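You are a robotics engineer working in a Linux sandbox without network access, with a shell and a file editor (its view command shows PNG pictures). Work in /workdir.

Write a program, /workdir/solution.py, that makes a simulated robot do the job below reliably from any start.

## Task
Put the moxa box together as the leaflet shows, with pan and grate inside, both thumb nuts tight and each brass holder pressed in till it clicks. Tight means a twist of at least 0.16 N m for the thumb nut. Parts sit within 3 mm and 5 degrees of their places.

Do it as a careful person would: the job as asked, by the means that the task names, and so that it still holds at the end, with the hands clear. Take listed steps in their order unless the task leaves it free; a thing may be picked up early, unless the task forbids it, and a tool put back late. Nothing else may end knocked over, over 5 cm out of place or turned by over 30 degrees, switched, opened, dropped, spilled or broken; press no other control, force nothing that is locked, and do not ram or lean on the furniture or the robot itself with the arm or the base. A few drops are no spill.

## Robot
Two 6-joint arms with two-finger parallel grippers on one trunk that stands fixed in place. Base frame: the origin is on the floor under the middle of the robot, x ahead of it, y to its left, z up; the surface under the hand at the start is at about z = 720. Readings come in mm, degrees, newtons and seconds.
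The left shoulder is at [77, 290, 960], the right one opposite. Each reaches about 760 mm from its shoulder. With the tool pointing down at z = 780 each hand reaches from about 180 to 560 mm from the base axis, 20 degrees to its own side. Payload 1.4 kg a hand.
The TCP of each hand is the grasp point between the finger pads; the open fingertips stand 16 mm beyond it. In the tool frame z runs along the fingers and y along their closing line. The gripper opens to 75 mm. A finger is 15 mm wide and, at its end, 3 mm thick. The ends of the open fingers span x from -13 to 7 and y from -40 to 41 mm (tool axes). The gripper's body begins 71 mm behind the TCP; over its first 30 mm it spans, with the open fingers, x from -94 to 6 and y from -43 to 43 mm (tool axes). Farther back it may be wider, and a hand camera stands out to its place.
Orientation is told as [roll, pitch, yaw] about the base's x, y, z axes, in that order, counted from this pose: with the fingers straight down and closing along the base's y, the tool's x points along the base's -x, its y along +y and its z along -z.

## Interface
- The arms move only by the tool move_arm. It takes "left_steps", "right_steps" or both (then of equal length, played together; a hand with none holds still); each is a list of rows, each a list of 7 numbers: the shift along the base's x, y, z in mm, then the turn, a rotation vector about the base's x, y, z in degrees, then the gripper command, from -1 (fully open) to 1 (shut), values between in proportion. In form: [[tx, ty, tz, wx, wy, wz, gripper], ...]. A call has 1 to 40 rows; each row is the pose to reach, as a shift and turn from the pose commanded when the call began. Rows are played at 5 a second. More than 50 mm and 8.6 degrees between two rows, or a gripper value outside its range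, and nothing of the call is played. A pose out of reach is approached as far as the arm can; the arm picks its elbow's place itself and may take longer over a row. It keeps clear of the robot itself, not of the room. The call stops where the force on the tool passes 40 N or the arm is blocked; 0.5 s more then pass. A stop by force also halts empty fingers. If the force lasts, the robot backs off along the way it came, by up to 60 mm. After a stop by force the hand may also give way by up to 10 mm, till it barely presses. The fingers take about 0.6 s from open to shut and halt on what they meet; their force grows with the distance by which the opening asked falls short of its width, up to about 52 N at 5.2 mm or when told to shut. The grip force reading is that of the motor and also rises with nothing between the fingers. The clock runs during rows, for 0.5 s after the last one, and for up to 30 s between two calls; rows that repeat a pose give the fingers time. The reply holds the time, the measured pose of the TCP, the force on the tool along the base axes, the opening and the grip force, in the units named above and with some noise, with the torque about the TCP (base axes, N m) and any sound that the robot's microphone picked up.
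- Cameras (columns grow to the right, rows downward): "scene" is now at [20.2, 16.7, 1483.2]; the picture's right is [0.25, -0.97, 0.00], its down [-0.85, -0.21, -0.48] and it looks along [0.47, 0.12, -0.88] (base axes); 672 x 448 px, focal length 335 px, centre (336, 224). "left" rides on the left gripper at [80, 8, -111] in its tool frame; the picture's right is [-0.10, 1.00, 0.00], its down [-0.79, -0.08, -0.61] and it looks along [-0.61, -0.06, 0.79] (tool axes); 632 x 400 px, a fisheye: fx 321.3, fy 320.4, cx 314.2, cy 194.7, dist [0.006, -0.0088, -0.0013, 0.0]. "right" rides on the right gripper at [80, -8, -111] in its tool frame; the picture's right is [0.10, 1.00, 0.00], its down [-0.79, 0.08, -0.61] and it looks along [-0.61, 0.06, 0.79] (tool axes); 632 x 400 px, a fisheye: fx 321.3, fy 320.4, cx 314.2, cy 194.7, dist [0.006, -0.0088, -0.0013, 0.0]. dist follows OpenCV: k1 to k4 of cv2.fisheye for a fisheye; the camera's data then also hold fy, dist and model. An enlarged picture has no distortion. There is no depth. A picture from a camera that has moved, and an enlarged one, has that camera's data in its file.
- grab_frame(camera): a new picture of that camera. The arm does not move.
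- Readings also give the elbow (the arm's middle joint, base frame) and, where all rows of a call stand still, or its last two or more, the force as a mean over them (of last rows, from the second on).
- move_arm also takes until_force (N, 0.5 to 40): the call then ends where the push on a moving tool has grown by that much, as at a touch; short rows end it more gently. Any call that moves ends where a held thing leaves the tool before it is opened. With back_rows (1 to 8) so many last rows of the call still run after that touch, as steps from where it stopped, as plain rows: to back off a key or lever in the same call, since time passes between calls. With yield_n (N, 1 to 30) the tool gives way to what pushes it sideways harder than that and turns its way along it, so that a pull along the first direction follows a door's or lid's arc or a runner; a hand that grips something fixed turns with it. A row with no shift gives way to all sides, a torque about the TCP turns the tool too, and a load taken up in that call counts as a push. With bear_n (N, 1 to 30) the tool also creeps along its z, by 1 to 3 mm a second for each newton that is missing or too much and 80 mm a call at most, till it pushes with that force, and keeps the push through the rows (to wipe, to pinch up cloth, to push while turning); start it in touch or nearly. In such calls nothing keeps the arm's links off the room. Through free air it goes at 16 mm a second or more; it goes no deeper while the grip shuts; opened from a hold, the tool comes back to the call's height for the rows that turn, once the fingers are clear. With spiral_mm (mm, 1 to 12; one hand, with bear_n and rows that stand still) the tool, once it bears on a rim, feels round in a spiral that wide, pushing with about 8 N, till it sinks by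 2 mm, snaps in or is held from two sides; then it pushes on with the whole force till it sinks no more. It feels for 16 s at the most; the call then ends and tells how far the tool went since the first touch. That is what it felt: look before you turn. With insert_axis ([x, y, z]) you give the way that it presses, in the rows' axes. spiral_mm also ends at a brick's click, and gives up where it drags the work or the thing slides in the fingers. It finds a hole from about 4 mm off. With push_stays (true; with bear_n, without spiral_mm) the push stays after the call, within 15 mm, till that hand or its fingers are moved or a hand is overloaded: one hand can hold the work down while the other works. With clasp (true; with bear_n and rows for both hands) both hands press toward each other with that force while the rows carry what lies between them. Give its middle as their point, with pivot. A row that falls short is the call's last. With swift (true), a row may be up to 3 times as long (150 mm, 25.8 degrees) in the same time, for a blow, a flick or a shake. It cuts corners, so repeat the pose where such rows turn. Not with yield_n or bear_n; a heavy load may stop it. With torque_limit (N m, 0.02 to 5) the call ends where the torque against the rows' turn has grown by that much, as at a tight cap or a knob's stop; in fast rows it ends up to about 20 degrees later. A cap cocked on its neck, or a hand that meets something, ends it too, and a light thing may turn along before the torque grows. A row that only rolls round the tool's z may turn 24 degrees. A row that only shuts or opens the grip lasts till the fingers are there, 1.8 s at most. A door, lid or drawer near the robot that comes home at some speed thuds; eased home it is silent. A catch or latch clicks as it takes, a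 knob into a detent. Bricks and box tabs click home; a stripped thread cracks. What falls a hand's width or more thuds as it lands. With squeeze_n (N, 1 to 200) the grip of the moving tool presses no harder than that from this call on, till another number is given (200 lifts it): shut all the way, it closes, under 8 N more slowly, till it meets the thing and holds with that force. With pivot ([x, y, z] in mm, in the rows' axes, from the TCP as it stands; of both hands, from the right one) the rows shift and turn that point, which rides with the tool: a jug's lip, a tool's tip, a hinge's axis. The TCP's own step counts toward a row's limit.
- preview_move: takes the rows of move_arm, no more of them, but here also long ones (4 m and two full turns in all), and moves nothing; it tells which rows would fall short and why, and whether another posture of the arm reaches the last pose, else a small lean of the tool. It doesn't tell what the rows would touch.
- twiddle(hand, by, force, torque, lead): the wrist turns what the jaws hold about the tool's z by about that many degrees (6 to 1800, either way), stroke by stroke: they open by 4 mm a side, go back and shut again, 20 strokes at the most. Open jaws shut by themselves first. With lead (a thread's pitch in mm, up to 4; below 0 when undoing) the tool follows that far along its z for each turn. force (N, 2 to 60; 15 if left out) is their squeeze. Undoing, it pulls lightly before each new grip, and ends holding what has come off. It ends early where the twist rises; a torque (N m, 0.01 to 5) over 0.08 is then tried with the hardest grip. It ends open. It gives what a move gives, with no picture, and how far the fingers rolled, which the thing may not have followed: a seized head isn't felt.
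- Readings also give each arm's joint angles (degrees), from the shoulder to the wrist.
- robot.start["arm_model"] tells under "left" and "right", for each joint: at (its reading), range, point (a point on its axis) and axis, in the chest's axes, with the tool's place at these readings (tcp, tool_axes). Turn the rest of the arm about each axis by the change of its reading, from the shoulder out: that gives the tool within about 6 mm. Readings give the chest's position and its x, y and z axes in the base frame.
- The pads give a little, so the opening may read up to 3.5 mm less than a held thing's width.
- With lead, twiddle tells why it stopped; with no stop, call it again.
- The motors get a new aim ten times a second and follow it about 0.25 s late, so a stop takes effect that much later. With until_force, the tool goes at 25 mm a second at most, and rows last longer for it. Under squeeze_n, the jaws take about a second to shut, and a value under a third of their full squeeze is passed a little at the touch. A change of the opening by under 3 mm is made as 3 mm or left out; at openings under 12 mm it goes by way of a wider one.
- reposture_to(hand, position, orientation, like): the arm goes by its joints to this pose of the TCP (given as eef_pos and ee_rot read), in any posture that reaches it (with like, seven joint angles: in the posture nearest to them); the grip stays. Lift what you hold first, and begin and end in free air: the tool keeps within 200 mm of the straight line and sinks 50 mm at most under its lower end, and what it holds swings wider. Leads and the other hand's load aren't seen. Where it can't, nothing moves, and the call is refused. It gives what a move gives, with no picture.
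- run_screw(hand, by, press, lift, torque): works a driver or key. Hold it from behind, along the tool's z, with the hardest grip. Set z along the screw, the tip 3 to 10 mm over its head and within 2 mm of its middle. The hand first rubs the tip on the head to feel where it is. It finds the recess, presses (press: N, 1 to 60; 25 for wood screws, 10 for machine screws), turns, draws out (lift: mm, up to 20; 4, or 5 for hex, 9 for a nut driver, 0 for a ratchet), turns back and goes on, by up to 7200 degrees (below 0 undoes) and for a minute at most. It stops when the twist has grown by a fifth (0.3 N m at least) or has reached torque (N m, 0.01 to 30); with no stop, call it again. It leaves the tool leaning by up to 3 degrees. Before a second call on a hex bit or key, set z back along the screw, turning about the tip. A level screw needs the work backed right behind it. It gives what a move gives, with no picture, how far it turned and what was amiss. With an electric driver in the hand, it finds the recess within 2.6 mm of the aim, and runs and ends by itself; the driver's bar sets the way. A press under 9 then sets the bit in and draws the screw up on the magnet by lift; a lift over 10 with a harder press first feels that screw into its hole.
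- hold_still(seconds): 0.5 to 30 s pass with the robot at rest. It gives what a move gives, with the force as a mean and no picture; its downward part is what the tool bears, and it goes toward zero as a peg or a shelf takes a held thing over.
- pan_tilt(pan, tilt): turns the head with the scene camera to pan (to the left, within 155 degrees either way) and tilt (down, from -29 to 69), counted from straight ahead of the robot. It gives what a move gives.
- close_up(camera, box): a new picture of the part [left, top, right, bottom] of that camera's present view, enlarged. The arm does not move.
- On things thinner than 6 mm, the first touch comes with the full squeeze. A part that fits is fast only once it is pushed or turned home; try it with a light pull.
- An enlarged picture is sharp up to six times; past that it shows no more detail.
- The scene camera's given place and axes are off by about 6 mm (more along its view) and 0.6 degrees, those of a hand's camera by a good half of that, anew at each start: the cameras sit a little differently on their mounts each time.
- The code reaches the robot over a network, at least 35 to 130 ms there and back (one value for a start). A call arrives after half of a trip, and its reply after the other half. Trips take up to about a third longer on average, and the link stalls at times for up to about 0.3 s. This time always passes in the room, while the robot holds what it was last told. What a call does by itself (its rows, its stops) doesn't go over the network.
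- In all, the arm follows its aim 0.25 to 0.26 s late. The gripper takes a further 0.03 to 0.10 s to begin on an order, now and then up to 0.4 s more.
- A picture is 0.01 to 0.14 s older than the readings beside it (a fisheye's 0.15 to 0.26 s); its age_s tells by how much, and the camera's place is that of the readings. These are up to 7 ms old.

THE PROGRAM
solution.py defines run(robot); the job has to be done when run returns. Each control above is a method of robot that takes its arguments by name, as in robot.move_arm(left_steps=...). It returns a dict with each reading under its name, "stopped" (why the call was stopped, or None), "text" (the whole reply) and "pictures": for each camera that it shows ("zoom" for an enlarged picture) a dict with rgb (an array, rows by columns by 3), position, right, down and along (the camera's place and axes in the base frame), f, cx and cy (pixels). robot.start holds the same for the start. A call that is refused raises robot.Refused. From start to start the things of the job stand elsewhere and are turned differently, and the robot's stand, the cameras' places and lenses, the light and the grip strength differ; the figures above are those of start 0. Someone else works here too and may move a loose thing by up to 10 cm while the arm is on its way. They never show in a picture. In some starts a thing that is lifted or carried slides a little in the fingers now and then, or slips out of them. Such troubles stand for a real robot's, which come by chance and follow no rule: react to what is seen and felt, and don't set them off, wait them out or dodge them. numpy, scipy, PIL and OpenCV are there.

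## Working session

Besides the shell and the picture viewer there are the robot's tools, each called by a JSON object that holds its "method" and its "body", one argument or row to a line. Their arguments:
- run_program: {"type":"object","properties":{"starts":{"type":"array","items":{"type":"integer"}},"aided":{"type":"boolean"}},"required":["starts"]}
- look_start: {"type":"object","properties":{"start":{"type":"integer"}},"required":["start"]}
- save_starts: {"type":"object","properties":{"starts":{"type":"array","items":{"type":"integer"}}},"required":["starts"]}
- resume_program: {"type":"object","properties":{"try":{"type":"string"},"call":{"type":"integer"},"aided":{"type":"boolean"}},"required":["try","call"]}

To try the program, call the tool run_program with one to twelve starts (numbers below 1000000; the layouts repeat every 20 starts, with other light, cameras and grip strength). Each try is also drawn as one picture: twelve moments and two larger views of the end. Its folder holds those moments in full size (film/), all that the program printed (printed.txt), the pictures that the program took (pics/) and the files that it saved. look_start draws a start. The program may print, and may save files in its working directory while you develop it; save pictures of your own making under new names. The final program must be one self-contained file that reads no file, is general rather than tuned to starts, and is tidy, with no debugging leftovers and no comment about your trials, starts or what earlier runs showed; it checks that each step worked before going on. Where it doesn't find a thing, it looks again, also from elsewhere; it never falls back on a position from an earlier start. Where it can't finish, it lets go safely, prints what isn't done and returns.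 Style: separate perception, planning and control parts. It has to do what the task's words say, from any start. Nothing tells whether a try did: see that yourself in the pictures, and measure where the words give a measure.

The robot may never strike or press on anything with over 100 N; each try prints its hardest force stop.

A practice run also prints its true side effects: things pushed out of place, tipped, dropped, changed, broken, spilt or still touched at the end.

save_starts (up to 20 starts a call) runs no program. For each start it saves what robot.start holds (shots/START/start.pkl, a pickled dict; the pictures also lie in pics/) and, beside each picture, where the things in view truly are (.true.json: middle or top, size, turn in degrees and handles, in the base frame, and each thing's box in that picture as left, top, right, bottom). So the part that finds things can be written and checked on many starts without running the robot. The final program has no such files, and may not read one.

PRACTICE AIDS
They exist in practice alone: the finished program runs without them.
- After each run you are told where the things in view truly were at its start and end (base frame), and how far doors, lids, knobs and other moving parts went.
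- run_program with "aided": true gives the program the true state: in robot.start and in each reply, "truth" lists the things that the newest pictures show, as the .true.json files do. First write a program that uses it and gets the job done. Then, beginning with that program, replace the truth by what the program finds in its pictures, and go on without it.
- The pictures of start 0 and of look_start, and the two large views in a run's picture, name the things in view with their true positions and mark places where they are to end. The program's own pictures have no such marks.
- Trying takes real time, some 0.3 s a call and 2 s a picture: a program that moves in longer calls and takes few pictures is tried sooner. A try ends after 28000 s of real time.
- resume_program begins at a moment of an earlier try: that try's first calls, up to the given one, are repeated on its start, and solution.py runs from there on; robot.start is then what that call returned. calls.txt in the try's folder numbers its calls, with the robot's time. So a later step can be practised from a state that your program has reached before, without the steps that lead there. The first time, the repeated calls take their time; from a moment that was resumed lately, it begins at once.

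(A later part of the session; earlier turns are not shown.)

{"method": "run_program", "body": {
  "starts": [0],
  "aided": true
}}

```text
start 0: the program ran to its end; ended at 4 s after 14 calls; force stops 0; side effects: none; picture: runs/004_start0/film.png
truly, at the start (base frame, mm): ash pan middle [388.0, 340.0, 743.0], turned -90.0 degrees; ember grate middle [393.0, 500.0, 743.0], turned -90.0 degrees; moxa box lid middle [543.0, 400.0, 752.0], turned -90.0 degrees; moxa stick middle [478.0, -55.0, 779.0], turned -90.0 degrees; moxa stick middle [478.0, -118.0, 779.0], turned -90.0 degrees; moxa stick middle [478.0, -181.0, 779.0], turned -90.0 degrees; moxa stick middle [478.0, -244.0, 779.0], turned -90.0 degrees; thumb nut middle [419.0, 130.0, 743.0], turned -149.0 degrees; thumb nut middle [319.0, 183.0, 732.0], turned 91.0 degrees; brass holder middle [591.0, -44.0, 750.0], turned -35.0 degrees; brass holder middle [458.0, 60.0, 750.0], turned -62.0 degrees; brass holder middle [299.0, -14.0, 734.0], turned -72.0 degrees; brass holder middle [358.0, -338.0, 736.0], turned 113.0 degrees; moxa box work board middle [488.0, 150.0, 736.0], turned -90.0 degrees; moxa box middle [568.0, 150.0, 775.0], turned -90.0 degrees
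truly, at the end (base frame, mm): ash pan middle [388.0, 340.0, 743.0], turned -90.0 degrees; ember grate middle [393.0, 500.0, 743.0], turned -90.0 degrees; moxa box lid middle [543.0, 400.0, 752.0], turned -90.0 degrees; moxa stick middle [478.0, -55.0, 779.0], turned -90.0 degrees; moxa stick middle [478.0, -118.0, 779.0], turned -90.0 degrees; moxa stick middle [478.0, -181.0, 779.0], turned -90.0 degrees; moxa stick middle [478.0, -244.0, 779.0], turned -90.0 degrees; thumb nut middle [419.0, 130.0, 743.0], turned -149.0 degrees; thumb nut middle [319.0, 183.0, 732.0], turned 91.0 degrees; brass holder middle [591.0, -44.0, 750.0], turned -35.0 degrees; brass holder middle [458.0, 60.0, 750.0], turned -62.0 degrees; brass holder middle [299.0, -14.0, 734.0], turned -72.0 degrees; brass holder middle [358.0, -338.0, 736.0], turned 113.0 degrees
604, -0.1164, -0.7419]), 'along': array([ 0.7306,  0.1288, -0.6706]), 'f': 2002.7, 'cx': 91.1, 'cy': 382.3, 'age_s': 0.03} (448, 672, 3)
5.97 times; it has an f, cx and cy of its own {'position': array([  40.6,   15.2, 1509.2]), 'right': array([ 0.1736, -0.9848,  0.    ]), 'down': array([-0.6604, -0.1164, -0.7419]), 'along': array([ 0.7306,  0.1288, -0.6706]), 'f': 2002.7, 'cx': 437.5, 'cy': 256.9, 'age_s': 0.024} (448, 672, 3)
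6.00 times; it has an f, cx and cy of its own {'position': array([  40.6,   15.2, 1509.2]), 'right': array([ 0.1736, -0.9848,  0.    ]), 'down': array([-0.6604, -0.1164, -0.7419]), 'along': array([ 0.7306,  0.1288, -0.6706]), 'f': 2011.6, 'cx': 108.0, 'cy': 218.0, 'age_s': 0.05} (448, 672, 3)
4.48 times; it has an f, cx and cy of its own {'position': array([  40.6,   15.2, 1509.2]), 'right': array([ 0.1736, -0.9848,  0.    ]), 'down': array([-0.6604, -0.1164, -0.7419]), 'along': array([ 0.7306,  0.1288, -0.6706]), 'f': 1502.0, 'cx': 291.2, 'cy': 147.8, 'age_s': 0.044} (448, 672, 3)
5.97 times; it has an f, cx and cy of its own {'position': array([  40.6,   15.2, 1509.2]), 'right': array([ 0.1736, -0.9848,  0.    ]), 'down': array([-0.6604, -0.1164, -0.7419]), 'along': array([ 0.7306,  0.1288, -0.6706]), 'f': 2002.7, 'cx': 431.6, 'cy': -179.2, 'age_s': 0.037} (448, 672, 3)
6.00 times; it has an f, cx and cy of its own {'position': array([  40.6,   15.2, 1509.2]), 'right': array([ 0.1736, -0.9848,  0.    ]), 'down': array([-0.6604, -0.1164, -0.7419]), 'along': array([ 0.7306,  0.1288, -0.6706]), 'f': 2011.6, 'cx': 972.0, 'cy': -178.0, 'age_s': 0.03} (448, 672, 3)
4.48 times; it has an f, cx and cy of its own {'position': array([  40.6,   15.2, 1509.2]), 'right': array([ 0.1736, -0.9848,  0.    ]), 'down': array([-0.6604, -0.1164, -0.7419]), 'along': array([ 0.7306,  0.1288, -0.6706]), 'f': 1502.0, 'cx': 958.7, 'cy': -300.2, 'age_s': 0.023} (448, 672, 3)
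4.48 times; it has an f, cx and cy of its own {'position': array([  40.6,   15.2, 1509.2]), 'right': array([ 0.1736, -0.9848,  0.    ]), 'down': array([-0.6604, -0.1164, -0.7419]), 'along': array([ 0.7306,  0.1288, -0.6706]), 'f': 1502.0, 'cx': -116.5, 'cy': -291.2, 'age_s': 0.05} (448, 672, 3)
9.53 times; it has an f, cx and cy of its own {'position': array([  40.6,   15.2, 1509.2]), 'right': array([ 0.1736, -0.9848,  0.    ]), 'down': array([-0.6604, -0.1164, -0.7419]), 'along': array([ 0.7306,  0.1288, -0.6706]), 'f': 3195.8, 'cx': 364.6, 'cy': -953.2, 'age_s': 0.043} (448, 672, 3)
```

```bash
cd /workdir; ls -R runs/004_start0; cat runs/004_start0/calls.txt; head -c 1500 runs/004_start0/printed.txt
```

```text
runs/004_start0:
calls.txt
film
film.png
pics
printed.txt
solution.py

runs/004_start0/film:
00_0s.png
01_0s.png
02_0s.png
03_3s.png
04_3s.png
05_3s.png
06_3s.png
07_3s.png
08_3s.png
09_4s.png
10_4s.png
11_4s.png

runs/004_start0/pics:
000_left.json
000_left.png
000_right.json
000_right.png
000_scene.json
000_scene.png
003_scene.json
003_scene.png
004_zoom.json
004_zoom.png
005_zoom.json
005_zoom.png
006_zoom.json
006_zoom.png
007_zoom.json
007_zoom.png
008_zoom.json
008_zoom.png
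009_zoom.json
009_zoom.png
010_zoom.json
010_zoom.png
011_zoom.json
011_zoom.png
012_zoom.json
012_zoom.png
013_zoom.json
013_zoom.png
014_zoom.json
014_zoom.png
1 2.2 s move_arm
2 3.4 s pan_tilt
3 3.5 s grab_frame
4 3.5 s close_up
5 3.6 s close_up
6 3.6 s close_up
7 3.7 s close_up
8 3.8 s close_up
9 3.8 s close_up
10 3.9 s close_up
11 4.0 s close_up
12 4.0 s close_up
13 4.1 s close_up
14 4.1 s close_up
time: 2.2
left_eef_pos: [243.7, 399.1, 1032.1]
left_ee_rot: [0.5, 0.3, 0.0]
left_contact_force: [-0.8, 0.0, -1.5]
left_wrist_torque: [0.0, -0.02, 0.01]
left_width: 75.0
left_finger_force: 0.0
left_joint angles: [-23.2, -4.1, 0.0, 96.7, 87.5, 90.5, -23.2]
left_elbow: [60.9, 299.9, 1223.2]
right_eef_pos: [237.6, -404.3, 1032.6]
right_ee_rot: [-0.3, 0.0, -0.1]
right_contact_force: [-1.5, 0.9, -1.2]
right_wrist_torque: [0.01, 0.04, -0.04]
right_width: 75.0
right_finger_force: 0.0
right_joint angles: [-25.0, -5.0, 0.0, 97.3, 87.6, 90.3, -25.0]
right_elbow: [57.0, -298.9, 1223.0]
left joints allow a turn about the tool's z of: [40.0, -90.0]
right joints allow a turn about the tool's z of: [0.0, 0.0]
chest position: [-0.1, -0.0, 960.0]
chest axes: [[1.0, 0.0, 0.0], [0.0, 1.0, 0.0], [0.0, 0.0, 1.0]]
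head pan, tilt: [14.2, 61.1]
dict_keys(['stopped', 'text', 'time', 'left_eef_pos', 'left_ee_rot', 'left_contact_force', 'left_wrist_torque', 'left_width', 'left_finger_force', 'left_joint angles', 'left_elbow', 'right_eef_pos', 'right_ee_rot', 'right_contact_force', 'right_wrist_torque', 'right_width', 'right_finger_force', 'right_joint angles', 'right_elbow', "left joints allow a turn about the tool's z of", "right joints allow a turn about the tool's z of", 'chest position', 'chest axes', 'head pan, tilt', 'truth', 'pictures']) dict_keys([])
time: 3.4
left_eef_pos: [243.9, 398.9, 1032.1]
left_ee_rot: [0.5, 0.2, 0.0]
left_contact_force: [-0.5, 0.1, 0.1]
left_wrist_torque: [0.05, 0.02, 0.
```

View /workdir/runs/004_start0/film.png

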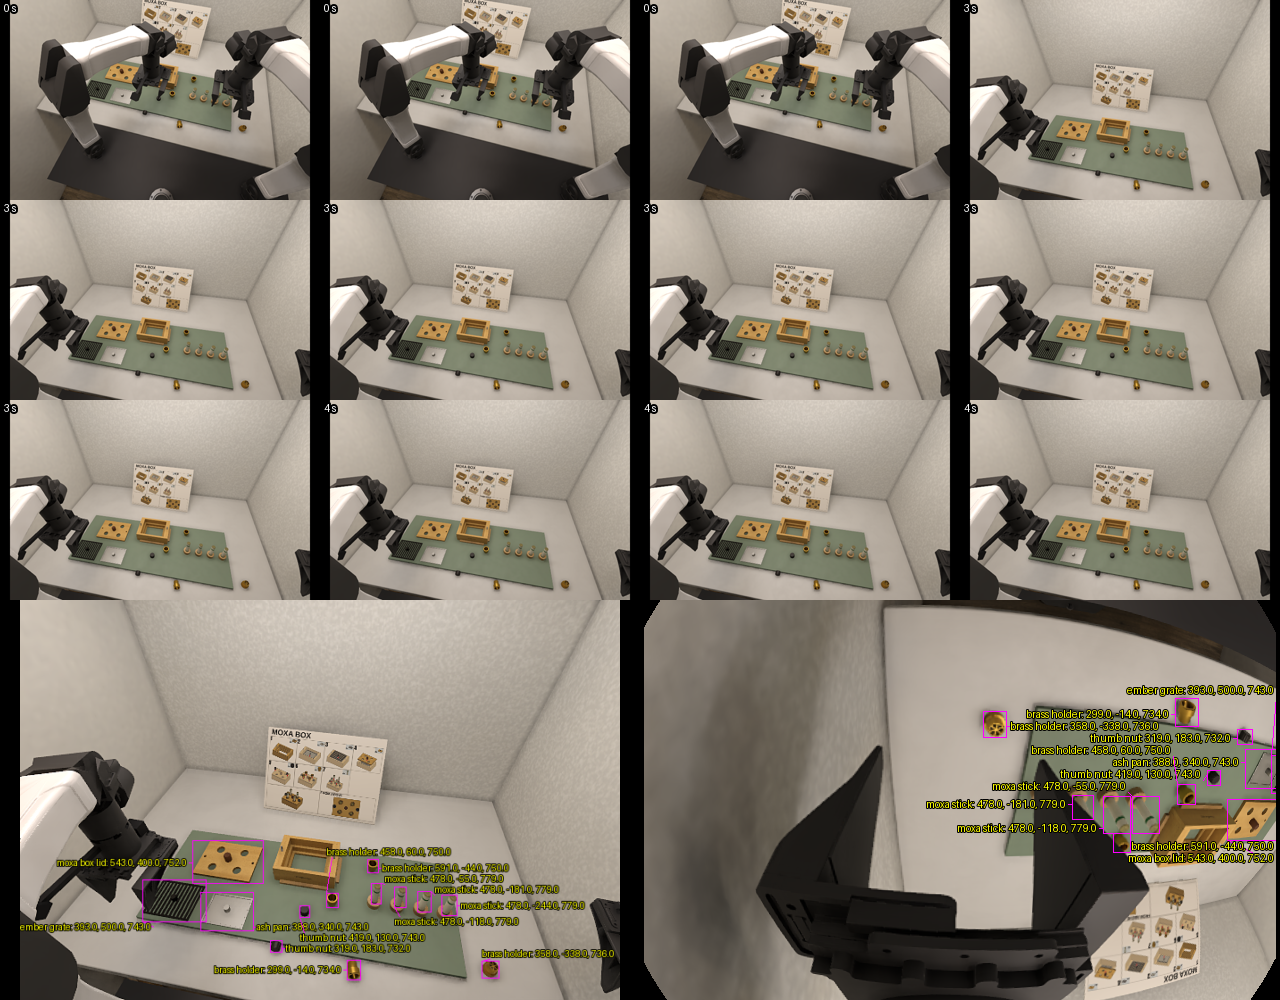

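```bash
cd /workdir; mkdir -p tools v; cat > tools/mont.py <<'EOF'
import sys
from PIL import Image, ImageDraw
def mont(out, files, cols=2, scale=1.0):
    ims=[Image.open(f).convert('RGB') for f in files]
    w=int(max(i.width for i in ims)*scale); h=int(max(i.height for i in ims)*scale)
    rows=(len(ims)+cols-1)//cols
    M=Image.new('RGB',(w*cols,h*rows))
    for k,(i,f) in enumerate(zip(ims,files)):
        i=i.resize((int(i.width*scale),int(i.height*scale)),Image.LANCZOS)
        ImageDraw.Draw(i).text((2,2),f.split('/')[-1],fill=(255,0,0))
        M.paste(i,((k%cols)*w,(k//cols)*h))
    M.save(out)
if __name__=='__main__':
    mont(sys.argv[1],sys.argv[4:],int(sys.argv[2]),float(sys.argv[3]))
EOF
python3 tools/mont.py v/a.png 2 1 runs/004_start0/pics/00[4-9]_zoom.png; python3 tools/mont.py v/b.png 2 1 runs/004_start0/pics/01[0-4]_zoom.png runs/004_start0/pics/003_scene.png
```

```text
(no output)
```

View /workdir/v/a.png

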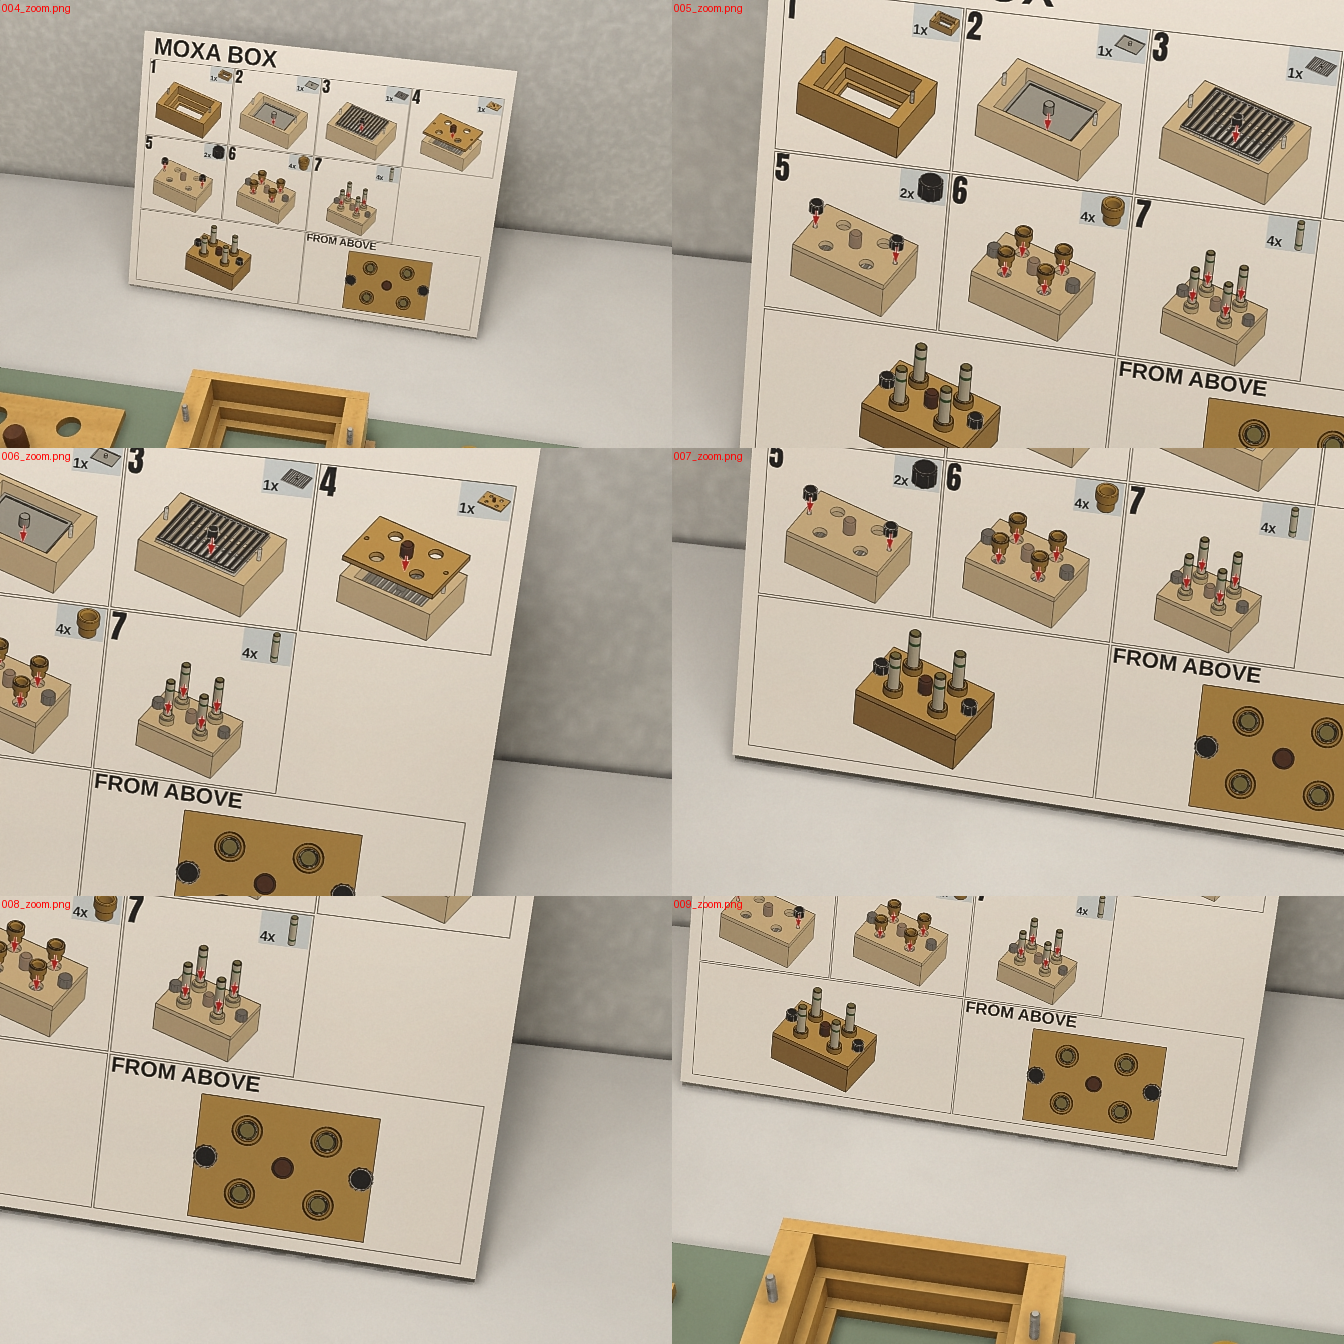

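View /workdir/v/b.png

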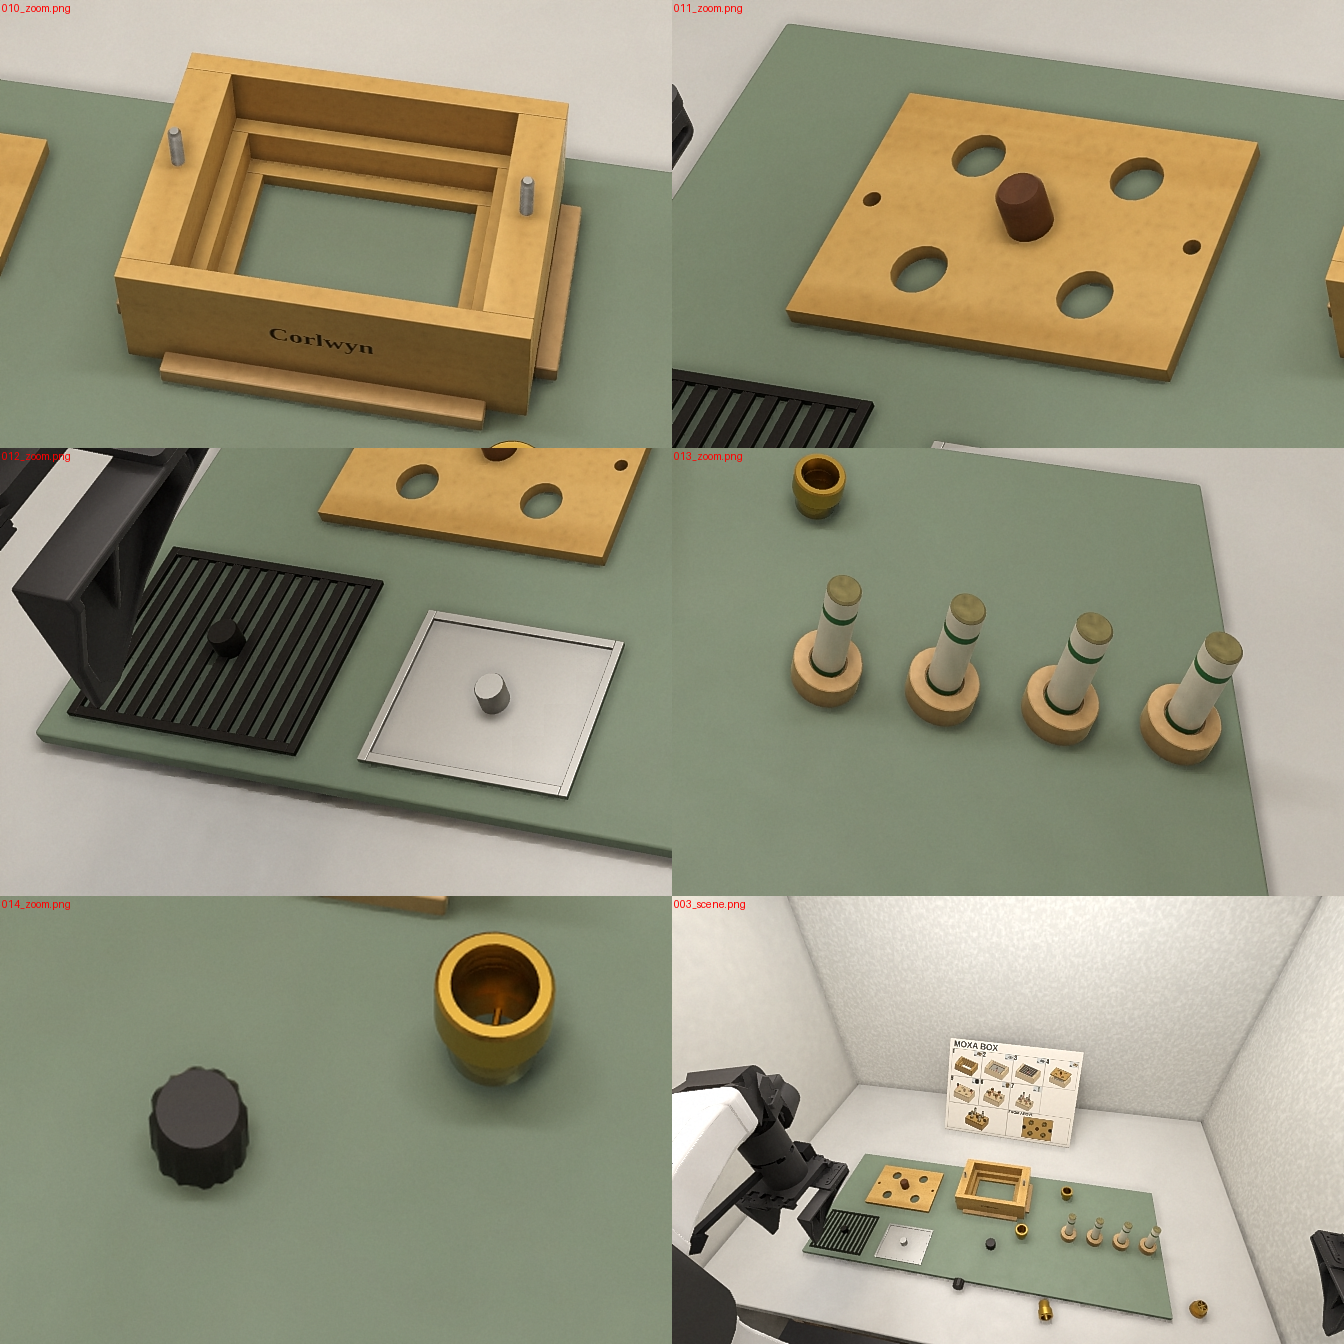

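```bash
cd /workdir; mkdir -p dev
cat > dev/kin0.py <<'EOF'
import numpy as np, pickle
from scipy.spatial.transform import Rotation as Rot
for s in range(0,20,3):
    d=pickle.load(open(f'shots/{s}/start.pkl','rb'))
    print(s,d['chest position'],d['chest axes'][0],d['head pan, tilt'],d['left_eef_pos'],d['right_eef_pos'], d['pictures']['scene']['f'],d['pictures']['left']['f'],d['pictures']['left']['cx'],d['pictures']['left']['dist'])
    for h in ['left','right']:
        m=d['arm_model'][h]
        P=np.array(m['point']);A=np.array(m['axis']);T=np.eye(4);T[:3,:3]=np.array(m['tool_axes']).T;T[:3,3]=m['tcp']
        at=np.array(m['at'])
        # bring to a reference configuration
        ref=np.array([0,0,0,90,0,90,0.])
        M=np.eye(4);pts=[];axs=[]
        for i in range(7):
            pts.append(M[:3,:3]@P[i]+M[:3,3]);axs.append(M[:3,:3]@A[i])
            R=Rot.from_rotvec(A[i]*np.radians(ref[i]-at[i])).as_matrix()
            J=np.eye(4);J[:3,:3]=R;J[:3,3]=P[i]-R@P[i]
            M=M@J
        T=M@T
        if s in (0,9):
            print(h);print(np.round(np.c_[pts,axs],3));print(np.round(T,3))
        p=d['pictures'][h]
        Rt=Rot.from_euler('xyz',d[h+'_ee_rot'],degrees=True).as_matrix()@np.diag([-1,1,-1])
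        print('   cam in tool',np.round(Rt.T@(p['position']-d[h+'_eef_pos']),1),np.round(Rt.T@p['right'],3),np.round(Rt.T@p['along'],3))
EOF
python3 dev/kin0.py
```

```text
0 [-0.1, -0.0, 960.0] [1.0, -0.0002, 0.0] [14.2, 61.1] [304.0, 136.2, 971.5] [299.6, -144.3, 1015.7] 335.3 321.3 314.2 [ 0.006  -0.0088 -0.0013  0.    ]
left
[[ 60.    300.    -40.9     0.      0.     -1.   ]
 [ 80.019 299.962   0.     -0.      1.      0.   ]
 [ 80.019 299.962   0.      0.      0.      0.   ]
 [ 79.963 300.021 264.012  -0.      1.     -0.   ]
 [324.943 300.005 324.036  -0.      1.     -0.   ]
 [398.924 299.996 363.613  -0.     -0.      1.   ]
 [434.243 300.031 324.05   -1.     -0.     -0.   ]]
[[  0.     -0.      1.    565.257]
 [  0.      1.      0.    300.061]
 [ -1.      0.      0.    280.085]
 [  0.      0.      0.      1.   ]]
   cam in tool [  81.3    6.9 -111.1] [-0.099  0.995 -0.001] [-0.609 -0.059  0.791]
right
[[  60.    -300.     -40.9      0.       0.       1.   ]
 [  79.96  -299.952    0.       0.       1.       0.   ]
 [  79.96  -299.952    0.       0.       0.       0.   ]
 [  79.978 -299.933  264.025    0.       1.      -0.   ]
 [ 325.03  -300.027  324.043    0.       1.      -0.   ]
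 [ 399.056 -300.044  363.472   -0.       0.      -1.   ]
 [ 434.331 -300.003  324.033    1.       0.      -0.   ]]
[[  -0.      -0.       1.     565.329]
 [  -0.       1.       0.    -300.067]
 [  -1.      -0.      -0.     280.017]
 [   0.       0.       0.       1.   ]]
   cam in tool [  80.7   -7.4 -111.5] [ 0.095  0.995 -0.002] [-0.61  0.06  0.79]
3 [0.1, -0.1, 959.8] [1.0, -0.0002, 0.0] [13.4, 59.5] [318.0, 95.2, 974.1] [294.6, -158.0, 1008.2] 274.6 321.3 314.2 [ 0.006  -0.0088 -0.0013  0.    ]
   cam in tool [  81.5    7.  -110.7] [-0.098  0.995  0.001] [-0.609 -0.061  0.791]
   cam in tool [  80.6   -7.3 -111.8] [0.096 0.995 0.   ] [-0.609  0.058  0.791]
6 [-0.1, 0.0, 959.8] [1.0, -0.0002, 0.0] [13.9, 61.1] [308.3, 125.7, 1001.3] [309.8, -122.1, 971.1] 286.5 321.3 314.2 [ 0.006  -0.0088 -0.0013  0.    ]
   cam in tool [  81.2    6.7 -110.7] [-0.098  0.995  0.001] [-0.61  -0.061  0.79 ]
   cam in tool [  80.7   -7.1 -111.7] [0.097 0.995 0.001] [-0.61   0.058  0.791]
9 [-0.1, 0.0, 960.2] [1.0, -0.0002, 0.0] [16.9, 60.1] [266.5, 454.6, 1012.2] [305.3, -147.0, 1027.4] 312.0 321.3 314.2 [ 0.006  -0.0088 -0.0013  0.    ]
left
[[ 60.    300.    -40.9     0.      0.     -1.   ]
 [ 80.014 299.992   0.     -0.      1.      0.   ]
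 [ 80.014 299.992   0.      0.      0.      0.   ]
 [ 79.951 300.021 264.04   -0.      1.      0.   ]
 [324.931 299.963 324.063  -0.      1.      0.   ]
 [398.945 300.    363.609  -0.     -0.      1.   ]
 [434.235 300.019 324.096  -1.     -0.     -0.   ]]
[[  0.     -0.      1.    565.297]
 [ -0.      1.      0.    300.017]
 [ -1.     -0.      0.    280.151]
 [  0.      0.      0.      1.   ]]
   cam in tool [  81.6    6.9 -110.8] [-0.098  0.995  0.   ] [-0.61 -0.06  0.79]
right
[[  60.    -300.     -40.9      0.       0.       1.   ]
 [  79.994 -299.997   -0.      -0.       1.       0.   ]
 [  79.994 -299.997   -0.       0.       0.       0.   ]
 [  80.038 -300.007  264.019   -0.       1.      -0.   ]
 [ 324.986 -299.983  323.958   -0.       1.       0.   ]
 [ 398.938 -300.031  363.517    0.      -0.      -1.   ]
 [ 434.288 -300.038  324.003    1.       0.       0.   ]]
[[   0.      -0.       1.     565.258]
 [  -0.       1.       0.    -299.954]
 [  -1.      -0.       0.     279.96 ]
 [   0.       0.       0.       1.   ]]
   cam in tool [  82.5   -7.5 -110.1] [ 0.097  0.995 -0.   ] [-0.61  0.06  0.79]
12 [-0.1, 0.0, 959.9] [1.0, -0.0002, 0.0] [11.7, 61.5] [321.4, 92.7, 971.9] [298.3, -147.4, 1014.5] 299.9 321.3 314.2 [ 0.006  -0.0088 -0.0013  0.    ]
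   cam in tool [  81.     7.  -110.6] [-0.097  0.995 -0.001] [-0.608 -0.059  0.792]
   cam in tool [  80.7   -7.4 -111.8] [ 0.097  0.995 -0.001] [-0.609  0.06   0.791]
15 [0.0, -0.1, 960.0] [1.0, -0.0002, 0.0] [14.2, 59.2] [314.8, 108.8, 971.8] [311.4, -119.1, 971.2] 302.7 321.3 314.2 [ 0.006  -0.0088 -0.0013  0.    ]
   cam in tool [  81.5    7.1 -110.9] [-0.098  0.995 -0.   ] [-0.608 -0.06   0.792]
   cam in tool [  80.5   -7.5 -111.8] [ 0.096  0.995 -0.001] [-0.608  0.06   0.792]
18 [0.0, 0.2, 960.0] [1.0, -0.0002, 0.0] [10.1, 62.2] [303.8, 137.8, 971.2] [335.7, -207.7, 971.3] 272.7 321.3 314.2 [ 0.006  -0.0088 -0.0013  0.    ]
   cam in tool [  81.7    7.  -111.1] [-0.099  0.995 -0.001] [-0.608 -0.06   0.792]
   cam in tool [  80.8   -7.1 -111.6] [ 0.097  0.995 -0.001] [-0.608  0.06   0.792]
```

```bash
cd /workdir; cat > dev/base.py <<'EOF'
import numpy as np, pickle
from scipy.spatial.transform import Rotation as Rot
def rx(a): c,s=np.cos(a),np.sin(a); return np.array([[1,0,0],[0,c,-s],[0,s,c]])
def ry(a): c,s=np.cos(a),np.sin(a); return np.array([[c,0,s],[0,1,0],[-s,0,c]])
def rz(a): c,s=np.cos(a),np.sin(a); return np.array([[c,-s,0],[s,c,0],[0,0,1]])
DOWN=np.diag([-1.,1,-1]); R0=np.array([[0,0,1.],[0,1,0],[-1,0,0]])
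def pose(R,p): T=np.eye(4);T[:3,:3]=R;T[:3,3]=p;return T
def tool(p,yaw,tilt,roll=0): return pose(rz(np.radians(yaw))@ry(-np.radians(tilt))@rx(np.radians(roll))@DOWN,p)
def read(r,h): return pose(Rot.from_euler('xyz',r[h+'_ee_rot'],degrees=True).as_matrix()@DOWN,r[h+'_eef_pos'])
BASE={'left':np.array([60,300,960.]),'right':np.array([60,-300,960.])}
def ik(h,T):
    R=T[:3,:3];P=T[:3,3]-R@[44,0,166.3]-BASE[h]
    a=np.arctan2(P[1],P[0]);z=rz(-a)@R[:,2]
    b=np.arcsin(z[1]);p=np.arctan2(-z[2],z[0])
    M=(rz(a)@ry(p)@rz(b)).T@R@R0.T;c=np.arctan2(M[2,1],M[1,1])
    u=np.hypot(P[0],P[1])-74*np.cos(p)-20;v=P[2]+74*np.sin(p)
    d=np.hypot(u,v);L1=264;L2=np.hypot(245,60)
    if d>L1+L2: return None,d
    bend=np.arccos((d*d-L1*L1-L2*L2)/(2*L1*L2))
    q2=np.pi/2-np.arctan2(v,u)-np.arctan2(L2*np.sin(bend),L1+L2*np.cos(bend))
    q3=bend+np.arctan2(60,245)
    q4=p-q2-q3+np.pi/2
    s=1 if h=='right' else -1
    return np.degrees([s*a,q2,q3,q4,np.pi/2-s*b,s*c]),d
class Arm:
    def __init__(s,robot,h):
        s.robot=robot;s.h=h;s.cmd=read(robot.start,h);s.g=-1;s.last=robot.start
    def rows(s,Ts,gs=None):
        out=[]
        for i,T in enumerate(Ts):
            out.append([*map(float,T[:3,3]-s.cmd[:3,3]),*map(float,Rot.from_matrix(T[:3,:3]@s.cmd[:3,:3].T).as_rotvec(degrees=True)),float(s.g if gs is None else gs[i])])
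        return out
    def path(s,A,B,mm=30,deg=6):
        w=Rot.from_matrix(B[:3,:3]@A[:3,:3].T).as_rotvec()
        n=int(max(1,np.ceil(np.linalg.norm(B[:3,3]-A[:3,3])/mm),np.ceil(np.degrees(np.linalg.norm(w))/deg)))
        return [pose(Rot.from_rotvec(w*t).as_matrix()@A[:3,:3],A[:3,3]+t*(B[:3,3]-A[:3,3])) for t in np.arange(1,n+1)/n]
    def play(s,Ts,gs=None,**k):
        for i in range(0,len(Ts),40):
            r=s.robot.move_arm(**{s.h+'_steps':s.rows(Ts[i:i+40],None if gs is None else gs[i:i+40])},**k)
            s.cmd=Ts[i:i+40][-1];s.last=r
            if r['stopped']: print('STOP',r['stopped']);s.cmd=read(r,s.h);break
        if gs is not None: s.g=gs[-1]
        return r
    def go(s,T,mm=30,deg=6,hold=0,**k): return s.play(s.path(s.cmd,T,mm,deg)+[T]*hold,**k)
    def err(s):
        T=read(s.last,s.h)
        return np.round(T[:3,3]-s.cmd[:3,3],1),np.round(Rot.from_matrix(T[:3,:3]@s.cmd[:3,:3].T).as_rotvec(degrees=True),1)
def proj(p,P):
    d=np.array(P)-p['position']
    x,y,z=d@p['right'],d@p['down'],d@p['along']
    if 'dist' in p:
        r=np.hypot(x,y);t=np.arctan2(r,z);k=p['dist'];td=t*(1+k[0]*t**2+k[1]*t**4+k[2]*t**6)
        return p['cx']+p['f']*td*x/r,p['cy']+p['fy']*td*y/r
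    return p['cx']+p['f']*x/z,p['cy']+p['f']*y/z
EOF
cat > solution.py <<'EOF'
import sys,os,time; sys.path.insert(0,'/workdir/dev')
from base import *
def run(robot):
    print(os.getcwd(), os.listdir('.'))
    log=[]
    L=Arm(robot,'left');R=Arm(robot,'right')
    R.go(tool([240,-400,1000],0,0))
    robot.pan_tilt(pan=10,tilt=55)
    sc=robot.grab_frame(camera='scene')['pictures']['scene']
    def zoom(P,w):
        u,v=proj(sc,P)
        return robot.close_up(camera='scene',box=[int(u-w/2),int(v-w/3),int(u+w/2),int(v+w/3)])
    L.go(tool([300,400,980],0,10))
    for P,w in (([568,150,775],112),([488,150,734],420),([543,400,750],112)):
        log.append(('scene',None,zoom(P,w)))
    for p,yaw,tilt in [([480,150,930],0,10),([520,150,900],-15,30),([560,150,860],-15,35),([520,100,880],-50,35),([520,220,880],30,35),([500,230,900],-70,20),([450,100,900],50,20),([400,150,850],0,30),([350,150,850],0,0),([350,50,850],-60,10),([400,330,850],0,25),([400,450,860],20,25),([500,380,860],10,30),([450,-30,900],-40,35),([520,150,900],-15,30)]:
        T=tool(p,yaw,tilt);t0=time.time()
        r=L.go(T,hold=2);t1=time.time()
        print(p,yaw,tilt,L.err(),np.round(ik('left',read(r,'left'))[0],1),r['left_joint angles'],r['left_contact_force'],r['left_wrist_torque'])
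        f=robot.grab_frame(camera='left');t2=time.time()
        print('   real',t1-t0,t2-t1,r['time'])
        log.append(('left',r,f))
    f=robot.close_up(camera='left',box=[216,100,416,233]);log.append(('leftzoom',r,f));print(f['text'])
    for d in [[1,0,0],[1,0,0],[1,0,0],[1,0,0],[-1,0,0],[-1,0,0],[-1,0,0],[-1,0,0],[0,1,0],[0,1,0],[0,1,0],[0,1,0],[0,-1,0],[0,-1,0],[0,-1,0],[0,-1,0],[0,0,1],[0,0,1],[0,0,1],[0,0,1],[0,0,-1],[0,0,-1],[0,0,-1],[0,0,-1]]:
        T=L.cmd.copy();T[:3,3]+=2*np.array(d);r=L.go(T)
        print(d,r['left_eef_pos'],r['left_ee_rot'],L.err()[0],r['left_contact_force'],r['time'])
    # side and front views of the gripper
    for T in (tool([330,40,900],-90,0),tool([330,40,900],-90,35),tool([330,40,900],0,30)):
        r=L.go(T,hold=2);log.append(('grip',r,zoom(T[:3,3]+[0,0,60],200)))
    pickle.dump(log,open('log.pkl','wb'))
EOF
```

```text
(no output)
```

{"method": "run_program", "body": {
  "starts": [0],
  "aided": true
}}

```text
start 0: the program ran to its end; ended at 78 s after 68 calls; force stops 0; side effects: none; picture: runs/005_start0/film.png
truly, at the start (base frame, mm): ash pan middle [388.0, 340.0, 743.0], turned -90.0 degrees; ember grate middle [393.0, 500.0, 743.0], turned -90.0 degrees; moxa box lid middle [543.0, 400.0, 752.0], turned -90.0 degrees; moxa stick middle [478.0, -55.0, 779.0], turned -90.0 degrees; moxa stick middle [478.0, -118.0, 779.0], turned -90.0 degrees; moxa stick middle [478.0, -181.0, 779.0], turned -90.0 degrees; moxa stick middle [478.0, -244.0, 779.0], turned -90.0 degrees; thumb nut middle [419.0, 130.0, 743.0], turned -149.0 degrees; thumb nut middle [319.0, 183.0, 732.0], turned 91.0 degrees; brass holder middle [591.0, -44.0, 750.0], turned -35.0 degrees; brass holder middle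 [458.0, 60.0, 750.0], turned -62.0 degrees; brass holder middle [299.0, -14.0, 734.0], turned -72.0 degrees; brass holder middle [358.0, -338.0, 736.0], turned 113.0 degrees; moxa box work board middle [488.0, 150.0, 736.0], turned -90.0 degrees; moxa box middle [568.0, 150.0, 775.0], turned -90.0 degrees
truly, at the end (base frame, mm): ash pan middle [388.0, 340.0, 743.0], turned -90.0 degrees; ember grate middle [393.0, 500.0, 743.0], turned -90.0 degrees; moxa box lid middle [543.0, 400.0, 752.0], turned -90.0 degrees; moxa stick middle [478.0, -55.0, 779.0], turned -90.0 degrees; moxa stick middle [478.0, -118.0, 779.0], turned -90.0 degrees; moxa stick middle [478.0, -181.0, 779.0], turned -90.0 degrees; moxa stick middle [478.0, -244.0, 779.0], turned -90.0 degrees; thumb nut middle [419.0, 130.0, 743.0], turned -149.0 degrees; thumb nut middle [319.0, 183.0, 732.0], turned 91.0 degrees; brass holder middle [591.0, -44.0, 750.0], turned -35.0 degrees; brass holder middle [458.0, 60.0, 750.0], turned -62.0 degrees; brass holder middle [299.0, -14.0, 734.0], turned -72.0 degrees; brass holder middle [358.0, -338.0, 736.0], turned 113.0 degrees; moxa box work board middle [488.0, 150.0, 736.0], turned -90.0 degrees; moxa box middle [568.0, 150.0, 775.0], turned -90.0 degrees
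 900] -15 30 (array([-1.1, -0.6,  1.1]), array([-0.2, -0.3, -0.4])) [18.4 30.5 86.2 33.  91.5  2.7] [18.4, 30.6, 0.0, 86.1, 33.1, 91.5, 2.7] [-1.9, 1.1, -0.5] [-0.01, 0.01, -0.01]
   real 1.1736500263214111 0.539487361907959 49.5
2.97 times; it has an f, cx and cy of its own
[1, 0, 0] [521.9, 149.6, 901.1] [-0.1, -30.2, -15.2] [-0.1 -0.4  1.1] [-0.3, -0.2, -0.9] 50.4
[1, 0, 0] [522.0, 149.5, 901.9] [-0.1, -30.2, -15.2] [-2.  -0.5  1.9] [-1.5, 0.6, 0.0] 51.1
[1, 0, 0] [525.0, 148.8, 900.8] [-0.1, -30.2, -15.2] [-1.  -1.2  0.8] [-3.7, 1.2, 0.0] 51.9
[1, 0, 0] [527.4, 148.9, 901.2] [-0.1, -30.2, -15.1] [-0.6 -1.1  1.2] [-1.0, 0.5, 0.1] 52.6
[-1, 0, 0] [525.5, 149.4, 898.6] [-0.1, -29.8, -15.1] [-0.5 -0.6 -1.4] [1.4, 0.1, -0.7] 53.4
[-1, 0, 0] [524.0, 149.4, 897.2] [-0.1, -29.6, -15.2] [ 0.  -0.6 -2.8] [2.2, -0.9, 0.4] 54.1
[-1, 0, 0] [521.8, 150.3, 896.1] [-0.1, -29.5, -15.2] [-0.2  0.3 -3.9] [1.0, 0.8, 0.9] 54.9
[-1, 0, 0] [520.4, 149.8, 895.8] [-0.1, -29.5, -15.2] [ 0.4 -0.2 -4.2] [1.0, 0.0, 1.1] 55.6
[0, 1, 0] [519.8, 151.2, 896.7] [-0.1, -29.6, -15.2] [-0.2 -0.8 -3.3] [1.0, -0.2, -1.0] 56.4
[0, 1, 0] [519.7, 152.1, 896.7] [0.0, -29.6, -15.1] [-0.3 -1.9 -3.3] [0.5, -0.4, -0.3] 57.1
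[0, 1, 0] [519.7, 154.8, 895.8] [0.0, -29.5, -15.1] [-0.3 -1.2 -4.2] [-0.1, -1.2, -0.4] 57.9
[0, 1, 0] [519.5, 156.7, 896.2] [0.1, -29.5, -15.1] [-0.5 -1.3 -3.8] [1.5, 0.2, 0.4] 58.6
[0, -1, 0] [519.3, 156.3, 896.1] [0.1, -29.5, -15.1] [-0.7  0.3 -3.9] [-1.6, 1.2, -0.6] 59.4
[0, -1, 0] [519.1, 154.1, 896.1] [0.1, -29.5, -15.3] [-0.9  0.1 -3.9] [-1.9, 0.6, -1.2] 60.1
[0, -1, 0] [520.1, 153.6, 897.3] [0.1, -29.7, -15.2] [ 0.1  1.6 -2.7] [-0.8, 1.3, 0.3] 60.9
[0, -1, 0] [520.6, 150.5, 899.4] [-0.1, -30.0, -15.2] [ 0.6  0.5 -0.6] [-0.9, 0.4, -0.9] 61.6
[0, 0, 1] [519.9, 150.4, 900.4] [-0.1, -29.8, -15.2] [-0.1  0.4 -1.6] [0.8, 0.3, 0.3] 62.4
[0, 0, 1] [519.2, 150.9, 900.7] [-0.1, -29.6, -15.2] [-0.8  0.9 -3.3] [-0.1, -0.4, 0.3] 63.1
[0, 0, 1] [519.3, 150.8, 902.4] [-0.1, -29.5, -15.2] [-0.7  0.8 -3.6] [-1.6, 0.7, -0.9] 63.8
[0, 0, 1] [518.4, 150.5, 903.7] [-0.1, -29.5, -15.2] [-1.6  0.5 -4.3] [0.9, -0.1, -1.3] 64.6
[0, 0, -1] [519.0, 151.0, 903.4] [-0.1, -29.6, -15.2] [-1.   1.  -2.6] [0.5, -0.2, -0.3] 65.3
[0, 0, -1] [520.0, 150.4, 903.7] [-0.1, -29.8, -15.2] [ 0.   0.4 -0.3] [0.6, -0.3, 0.3] 66.1
[0, 0, -1] [518.8, 150.8, 901.7] [-0.1, -29.7, -15.2] [-1.2  0.8 -0.3] [1.2, -0.7, -0.4] 66.8
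[0, 0, -1] [519.2, 150.4, 900.5] [-0.1, -29.9, -15.2] [-0.8  0.4  0.5] [1.0, -0.4, 0.0] 67.6
```

```bash
cd /workdir; head -34 runs/005_start0/printed.txt | cut -c1-260; ls runs/005_start0 runs/005_start0/pics | grep -v json | tr '\n' ' '; python3 tools/mont.py v/a.png 3 0.75 $(ls runs/005_start0/pics/*_left.png | tail -n +2)
```

```text
/workdir/runs/005_start0 ['.link', 'solution.py', 'printed.txt', 'pics']
[480, 150, 930] 0 10 (array([-2.2,  0.4,  0.2]), array([-0.2, -0.2,  0.1])) [19.  40.8 59.7 69.9 93.1 18.9] [19.0, 40.8, 0.0, 59.7, 69.8, 93.1, 18.8] [2.6, -1.7, 0.8] [-0.04, 0.01, -0.01]
   real 1.5237987041473389 0.6562752723693848 9.2
[520, 150, 900] -15 30 (array([-0.3, -0.4, -2.1]), array([0.3, 0.4, 0.2])) [18.5 31.5 85.2 33.9 92.   3.1] [18.5, 31.5, 0.0, 85.2, 33.8, 92.0, 3.1] [0.8, 0.2, 0.0] [0.01, 0.04, 0.03]
   real 0.9335286617279053 0.5632634162902832 11.2
[560, 150, 860] -15 35 (array([-0.8,  0.5,  0.9]), array([ 0.1,  0.2, -0.1])) [16.9 38.  85.4 21.8 91.   1.5] [16.9, 38.0, 0.0, 85.3, 21.9, 91.1, 1.5] [-0.2, -0.6, -0.4] [0.03, -0.01, 0.0]
   real 0.6701526641845703 0.5531880855560303 12.7
[520, 100, 880] -50 35 (array([-0.8,  3.1, -4.4]), array([0.2, 0.5, 0.4])) [ 19.8  34.7  86.5  28.   73.5 -25.1] [19.9, 34.7, 0.0, 86.5, 28.0, 73.6, -25.1] [-0.4, 0.1, -0.4] [0.01, -0.03, 0.02]
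   real 1.030456781387329 0.5680058002471924 14.8
[520, 220, 880] 30 35 (array([-0.5, -0.4,  1.1]), array([ 0. , -0.1, -0.3])) [ 15.1  29.6  92.9  31.  113.9  39.1] [15.1, 29.6, 0.0, 92.9, 31.1, 113.9, 39.1] [-0.8, -0.1, -0.3] [-0.02, 0.01, -0.01]
   real 1.7473258972167969 0.5430874824523926 18.6
[500, 230, 900] -70 20 (array([-0.3,  0.2,  1.1]), array([ 0. , -0.3,  0.1])) [  7.3  35.6  74.8  59.8  72.4 -61.2] [7.3, 35.7, 0.0, 74.6, 59.9, 72.3, -61.2] [-0.8, -0.6, -1.1] [0.0, 0.01, 0.04]
   real 2.0458595752716064 0.5860953330993652 23.1
[450, 100, 900] 50 20 (array([0.6, 1.5, 0.2]), array([-0. ,  0. ,  0.3])) [ 28.9  37.   72.5  66.6 109.6  78.6] [28.9, 37.0, 0.0, 72.5, 66.5, 109.6, 78.6] [-3.4, 1.6, -1.0] [0.01, 0.05, 0.06]
   real 2.4213790893554688 0.6049654483795166 28.1
[400, 150, 850] 0 30 (array([ 0.5, -0.9, -2.2]), array([0.1, 0.3, 0.1])) [ 27.   14.6 121.7  16.9 103.2  24. ] [27.1, 14.5, 0.0, 121.7, 16.9, 103.1, 24.0] [0.8, -0.8, -0.4] [-0.05, -0.02, 0.05]
   real 1.3194918632507324 0.5758984088897705 30.9
[350, 150, 850] 0 0 (array([-0.6, -0.2,  0.4]), array([0.2, 0. , 0. ])) [ 24.3  26.3 102.3  51.5  90.2  24.3] [24.4, 26.3, 0.0, 102.3, 51.5, 90.2, 24.4] [-0.7, 0.5, -0.2] [0.0, 0.0, -0.01]
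   real 0.9612505435943604 0.5423173904418945 32.9
[350, 50, 850] -60 10 (array([0.9, 0.9, 1.2]), array([ 0.3, -0.1,  0.4])) [ 41.4  29.7  95.9  45.   87.1 -18. ] [41.4, 29.7, 0.0, 95.9, 45.0, 87.2, -18.0] [0.7, -0.3, 0.3] [0.0, -0.03, -0.01]
   real 1.5606968402862549 0.6014931201934814 36.1
[400, 330, 850] 0 25 (array([-2.1, -0.6,  0.8]), array([ 0.3,  0.4, -0.2])) [ -5.3   9.7 125.7  20.   88.   -5.1] [-5.4, 9.8, 0.0, 125.6, 20.1, 87.9, -5.2] [-1.0, -0.3, 0.0] [0.01, 0.03, -0.03]
   real 1.5819544792175293 0.5513575077056885 39.3
[400, 450, 860] 20 25 (array([ 0.2, -1.3, -0.7]), array([ 0.1,  0. , -0.3])) [-23.9  14.8 117.2  23.   88.3  -3.8] [-23.9, 14.8, 0.0, 117.2, 23.0, 88.3, -3.8] [0.6, -0.8, -0.3] [-0.01, -0.02, 0.0]
   real 0.9564929008483887 0.6003255844116211 41.3
[500, 380, 860] 10 30 (array([-2. ,  1.7, -0.5]), array([-0.1, -0.2,  0.1])) [-10.7  25.8 103.4  20.6  89.6  -0.4] [-10.7, 25.8, 0.0, 103.3, 20.6, 89.5, -0.5] [-0.7, 0.1, 0.9] [0.01, 0.03, 0.01]
   real 0.9697263240814209 0.5225954055786133 43.3
[450, -30, 900] -40 35 (array([-1.3,  2.8,  1.1]), array([0. , 0.1, 0.2])) [40.1 32.4 85.  27.7 90.1  0.3] [40.1, 32.4, 0.0, 85.0, 27.7, 90.1, 0.3] [-2.4, 2.6, -0.2] [0.01, -0.05, 0.03]
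   real 1.8563098907470703 0.6266069412231445 47.1
[520, 150, 900] -15 30 (array([-1.1, -0.6,  1.1]), array([-0.2, -0.3, -0.4])) [18.4 30.5 86.2 33.  91.5  2.7] [18.4, 30.6, 0.0, 86.1, 33.1, 91.5, 2.7] [-1.9, 1.1, -0.5] [-0.01, 0.01, -0.01]
   real 1.1736500263214111 0.539487361907959 49.5
2.97 times; it has an f, cx and cy of its own
[1, 0, 0] [521.9, 149.6, 901.1] [-0.1, -30.2, -15.2] [-0.1 -0.4  1.1] [-0.3, -0.2, -0.9] 50.4
[1, 0, 0] [522.0, 149.5, 901.9] [-0.1, -30.2, -15.2] [-2.  -0.5  1.9] [-1.5, 0.6, 0.0] 51.1
runs/005_start0: calls.txt film film.png log.pkl pics printed.txt solution.py  runs/005_start0/pics: 000_left.png 000_right.png 000_scene.png 003_scene.png 005_zoom.png 006_zoom.png 007_zoom.png 010_left.png 012_left.png 014_left.png 017_left.png 019_left.png 022_left.png 025_left.png 027_left.png 029_left.png 032_left.png 034_left.png 037_left.png 039_left.png 042_left.png 044_left.png 045_zoom.png 075_zoom.png 077_zoom.png 080_zoom.png 
```

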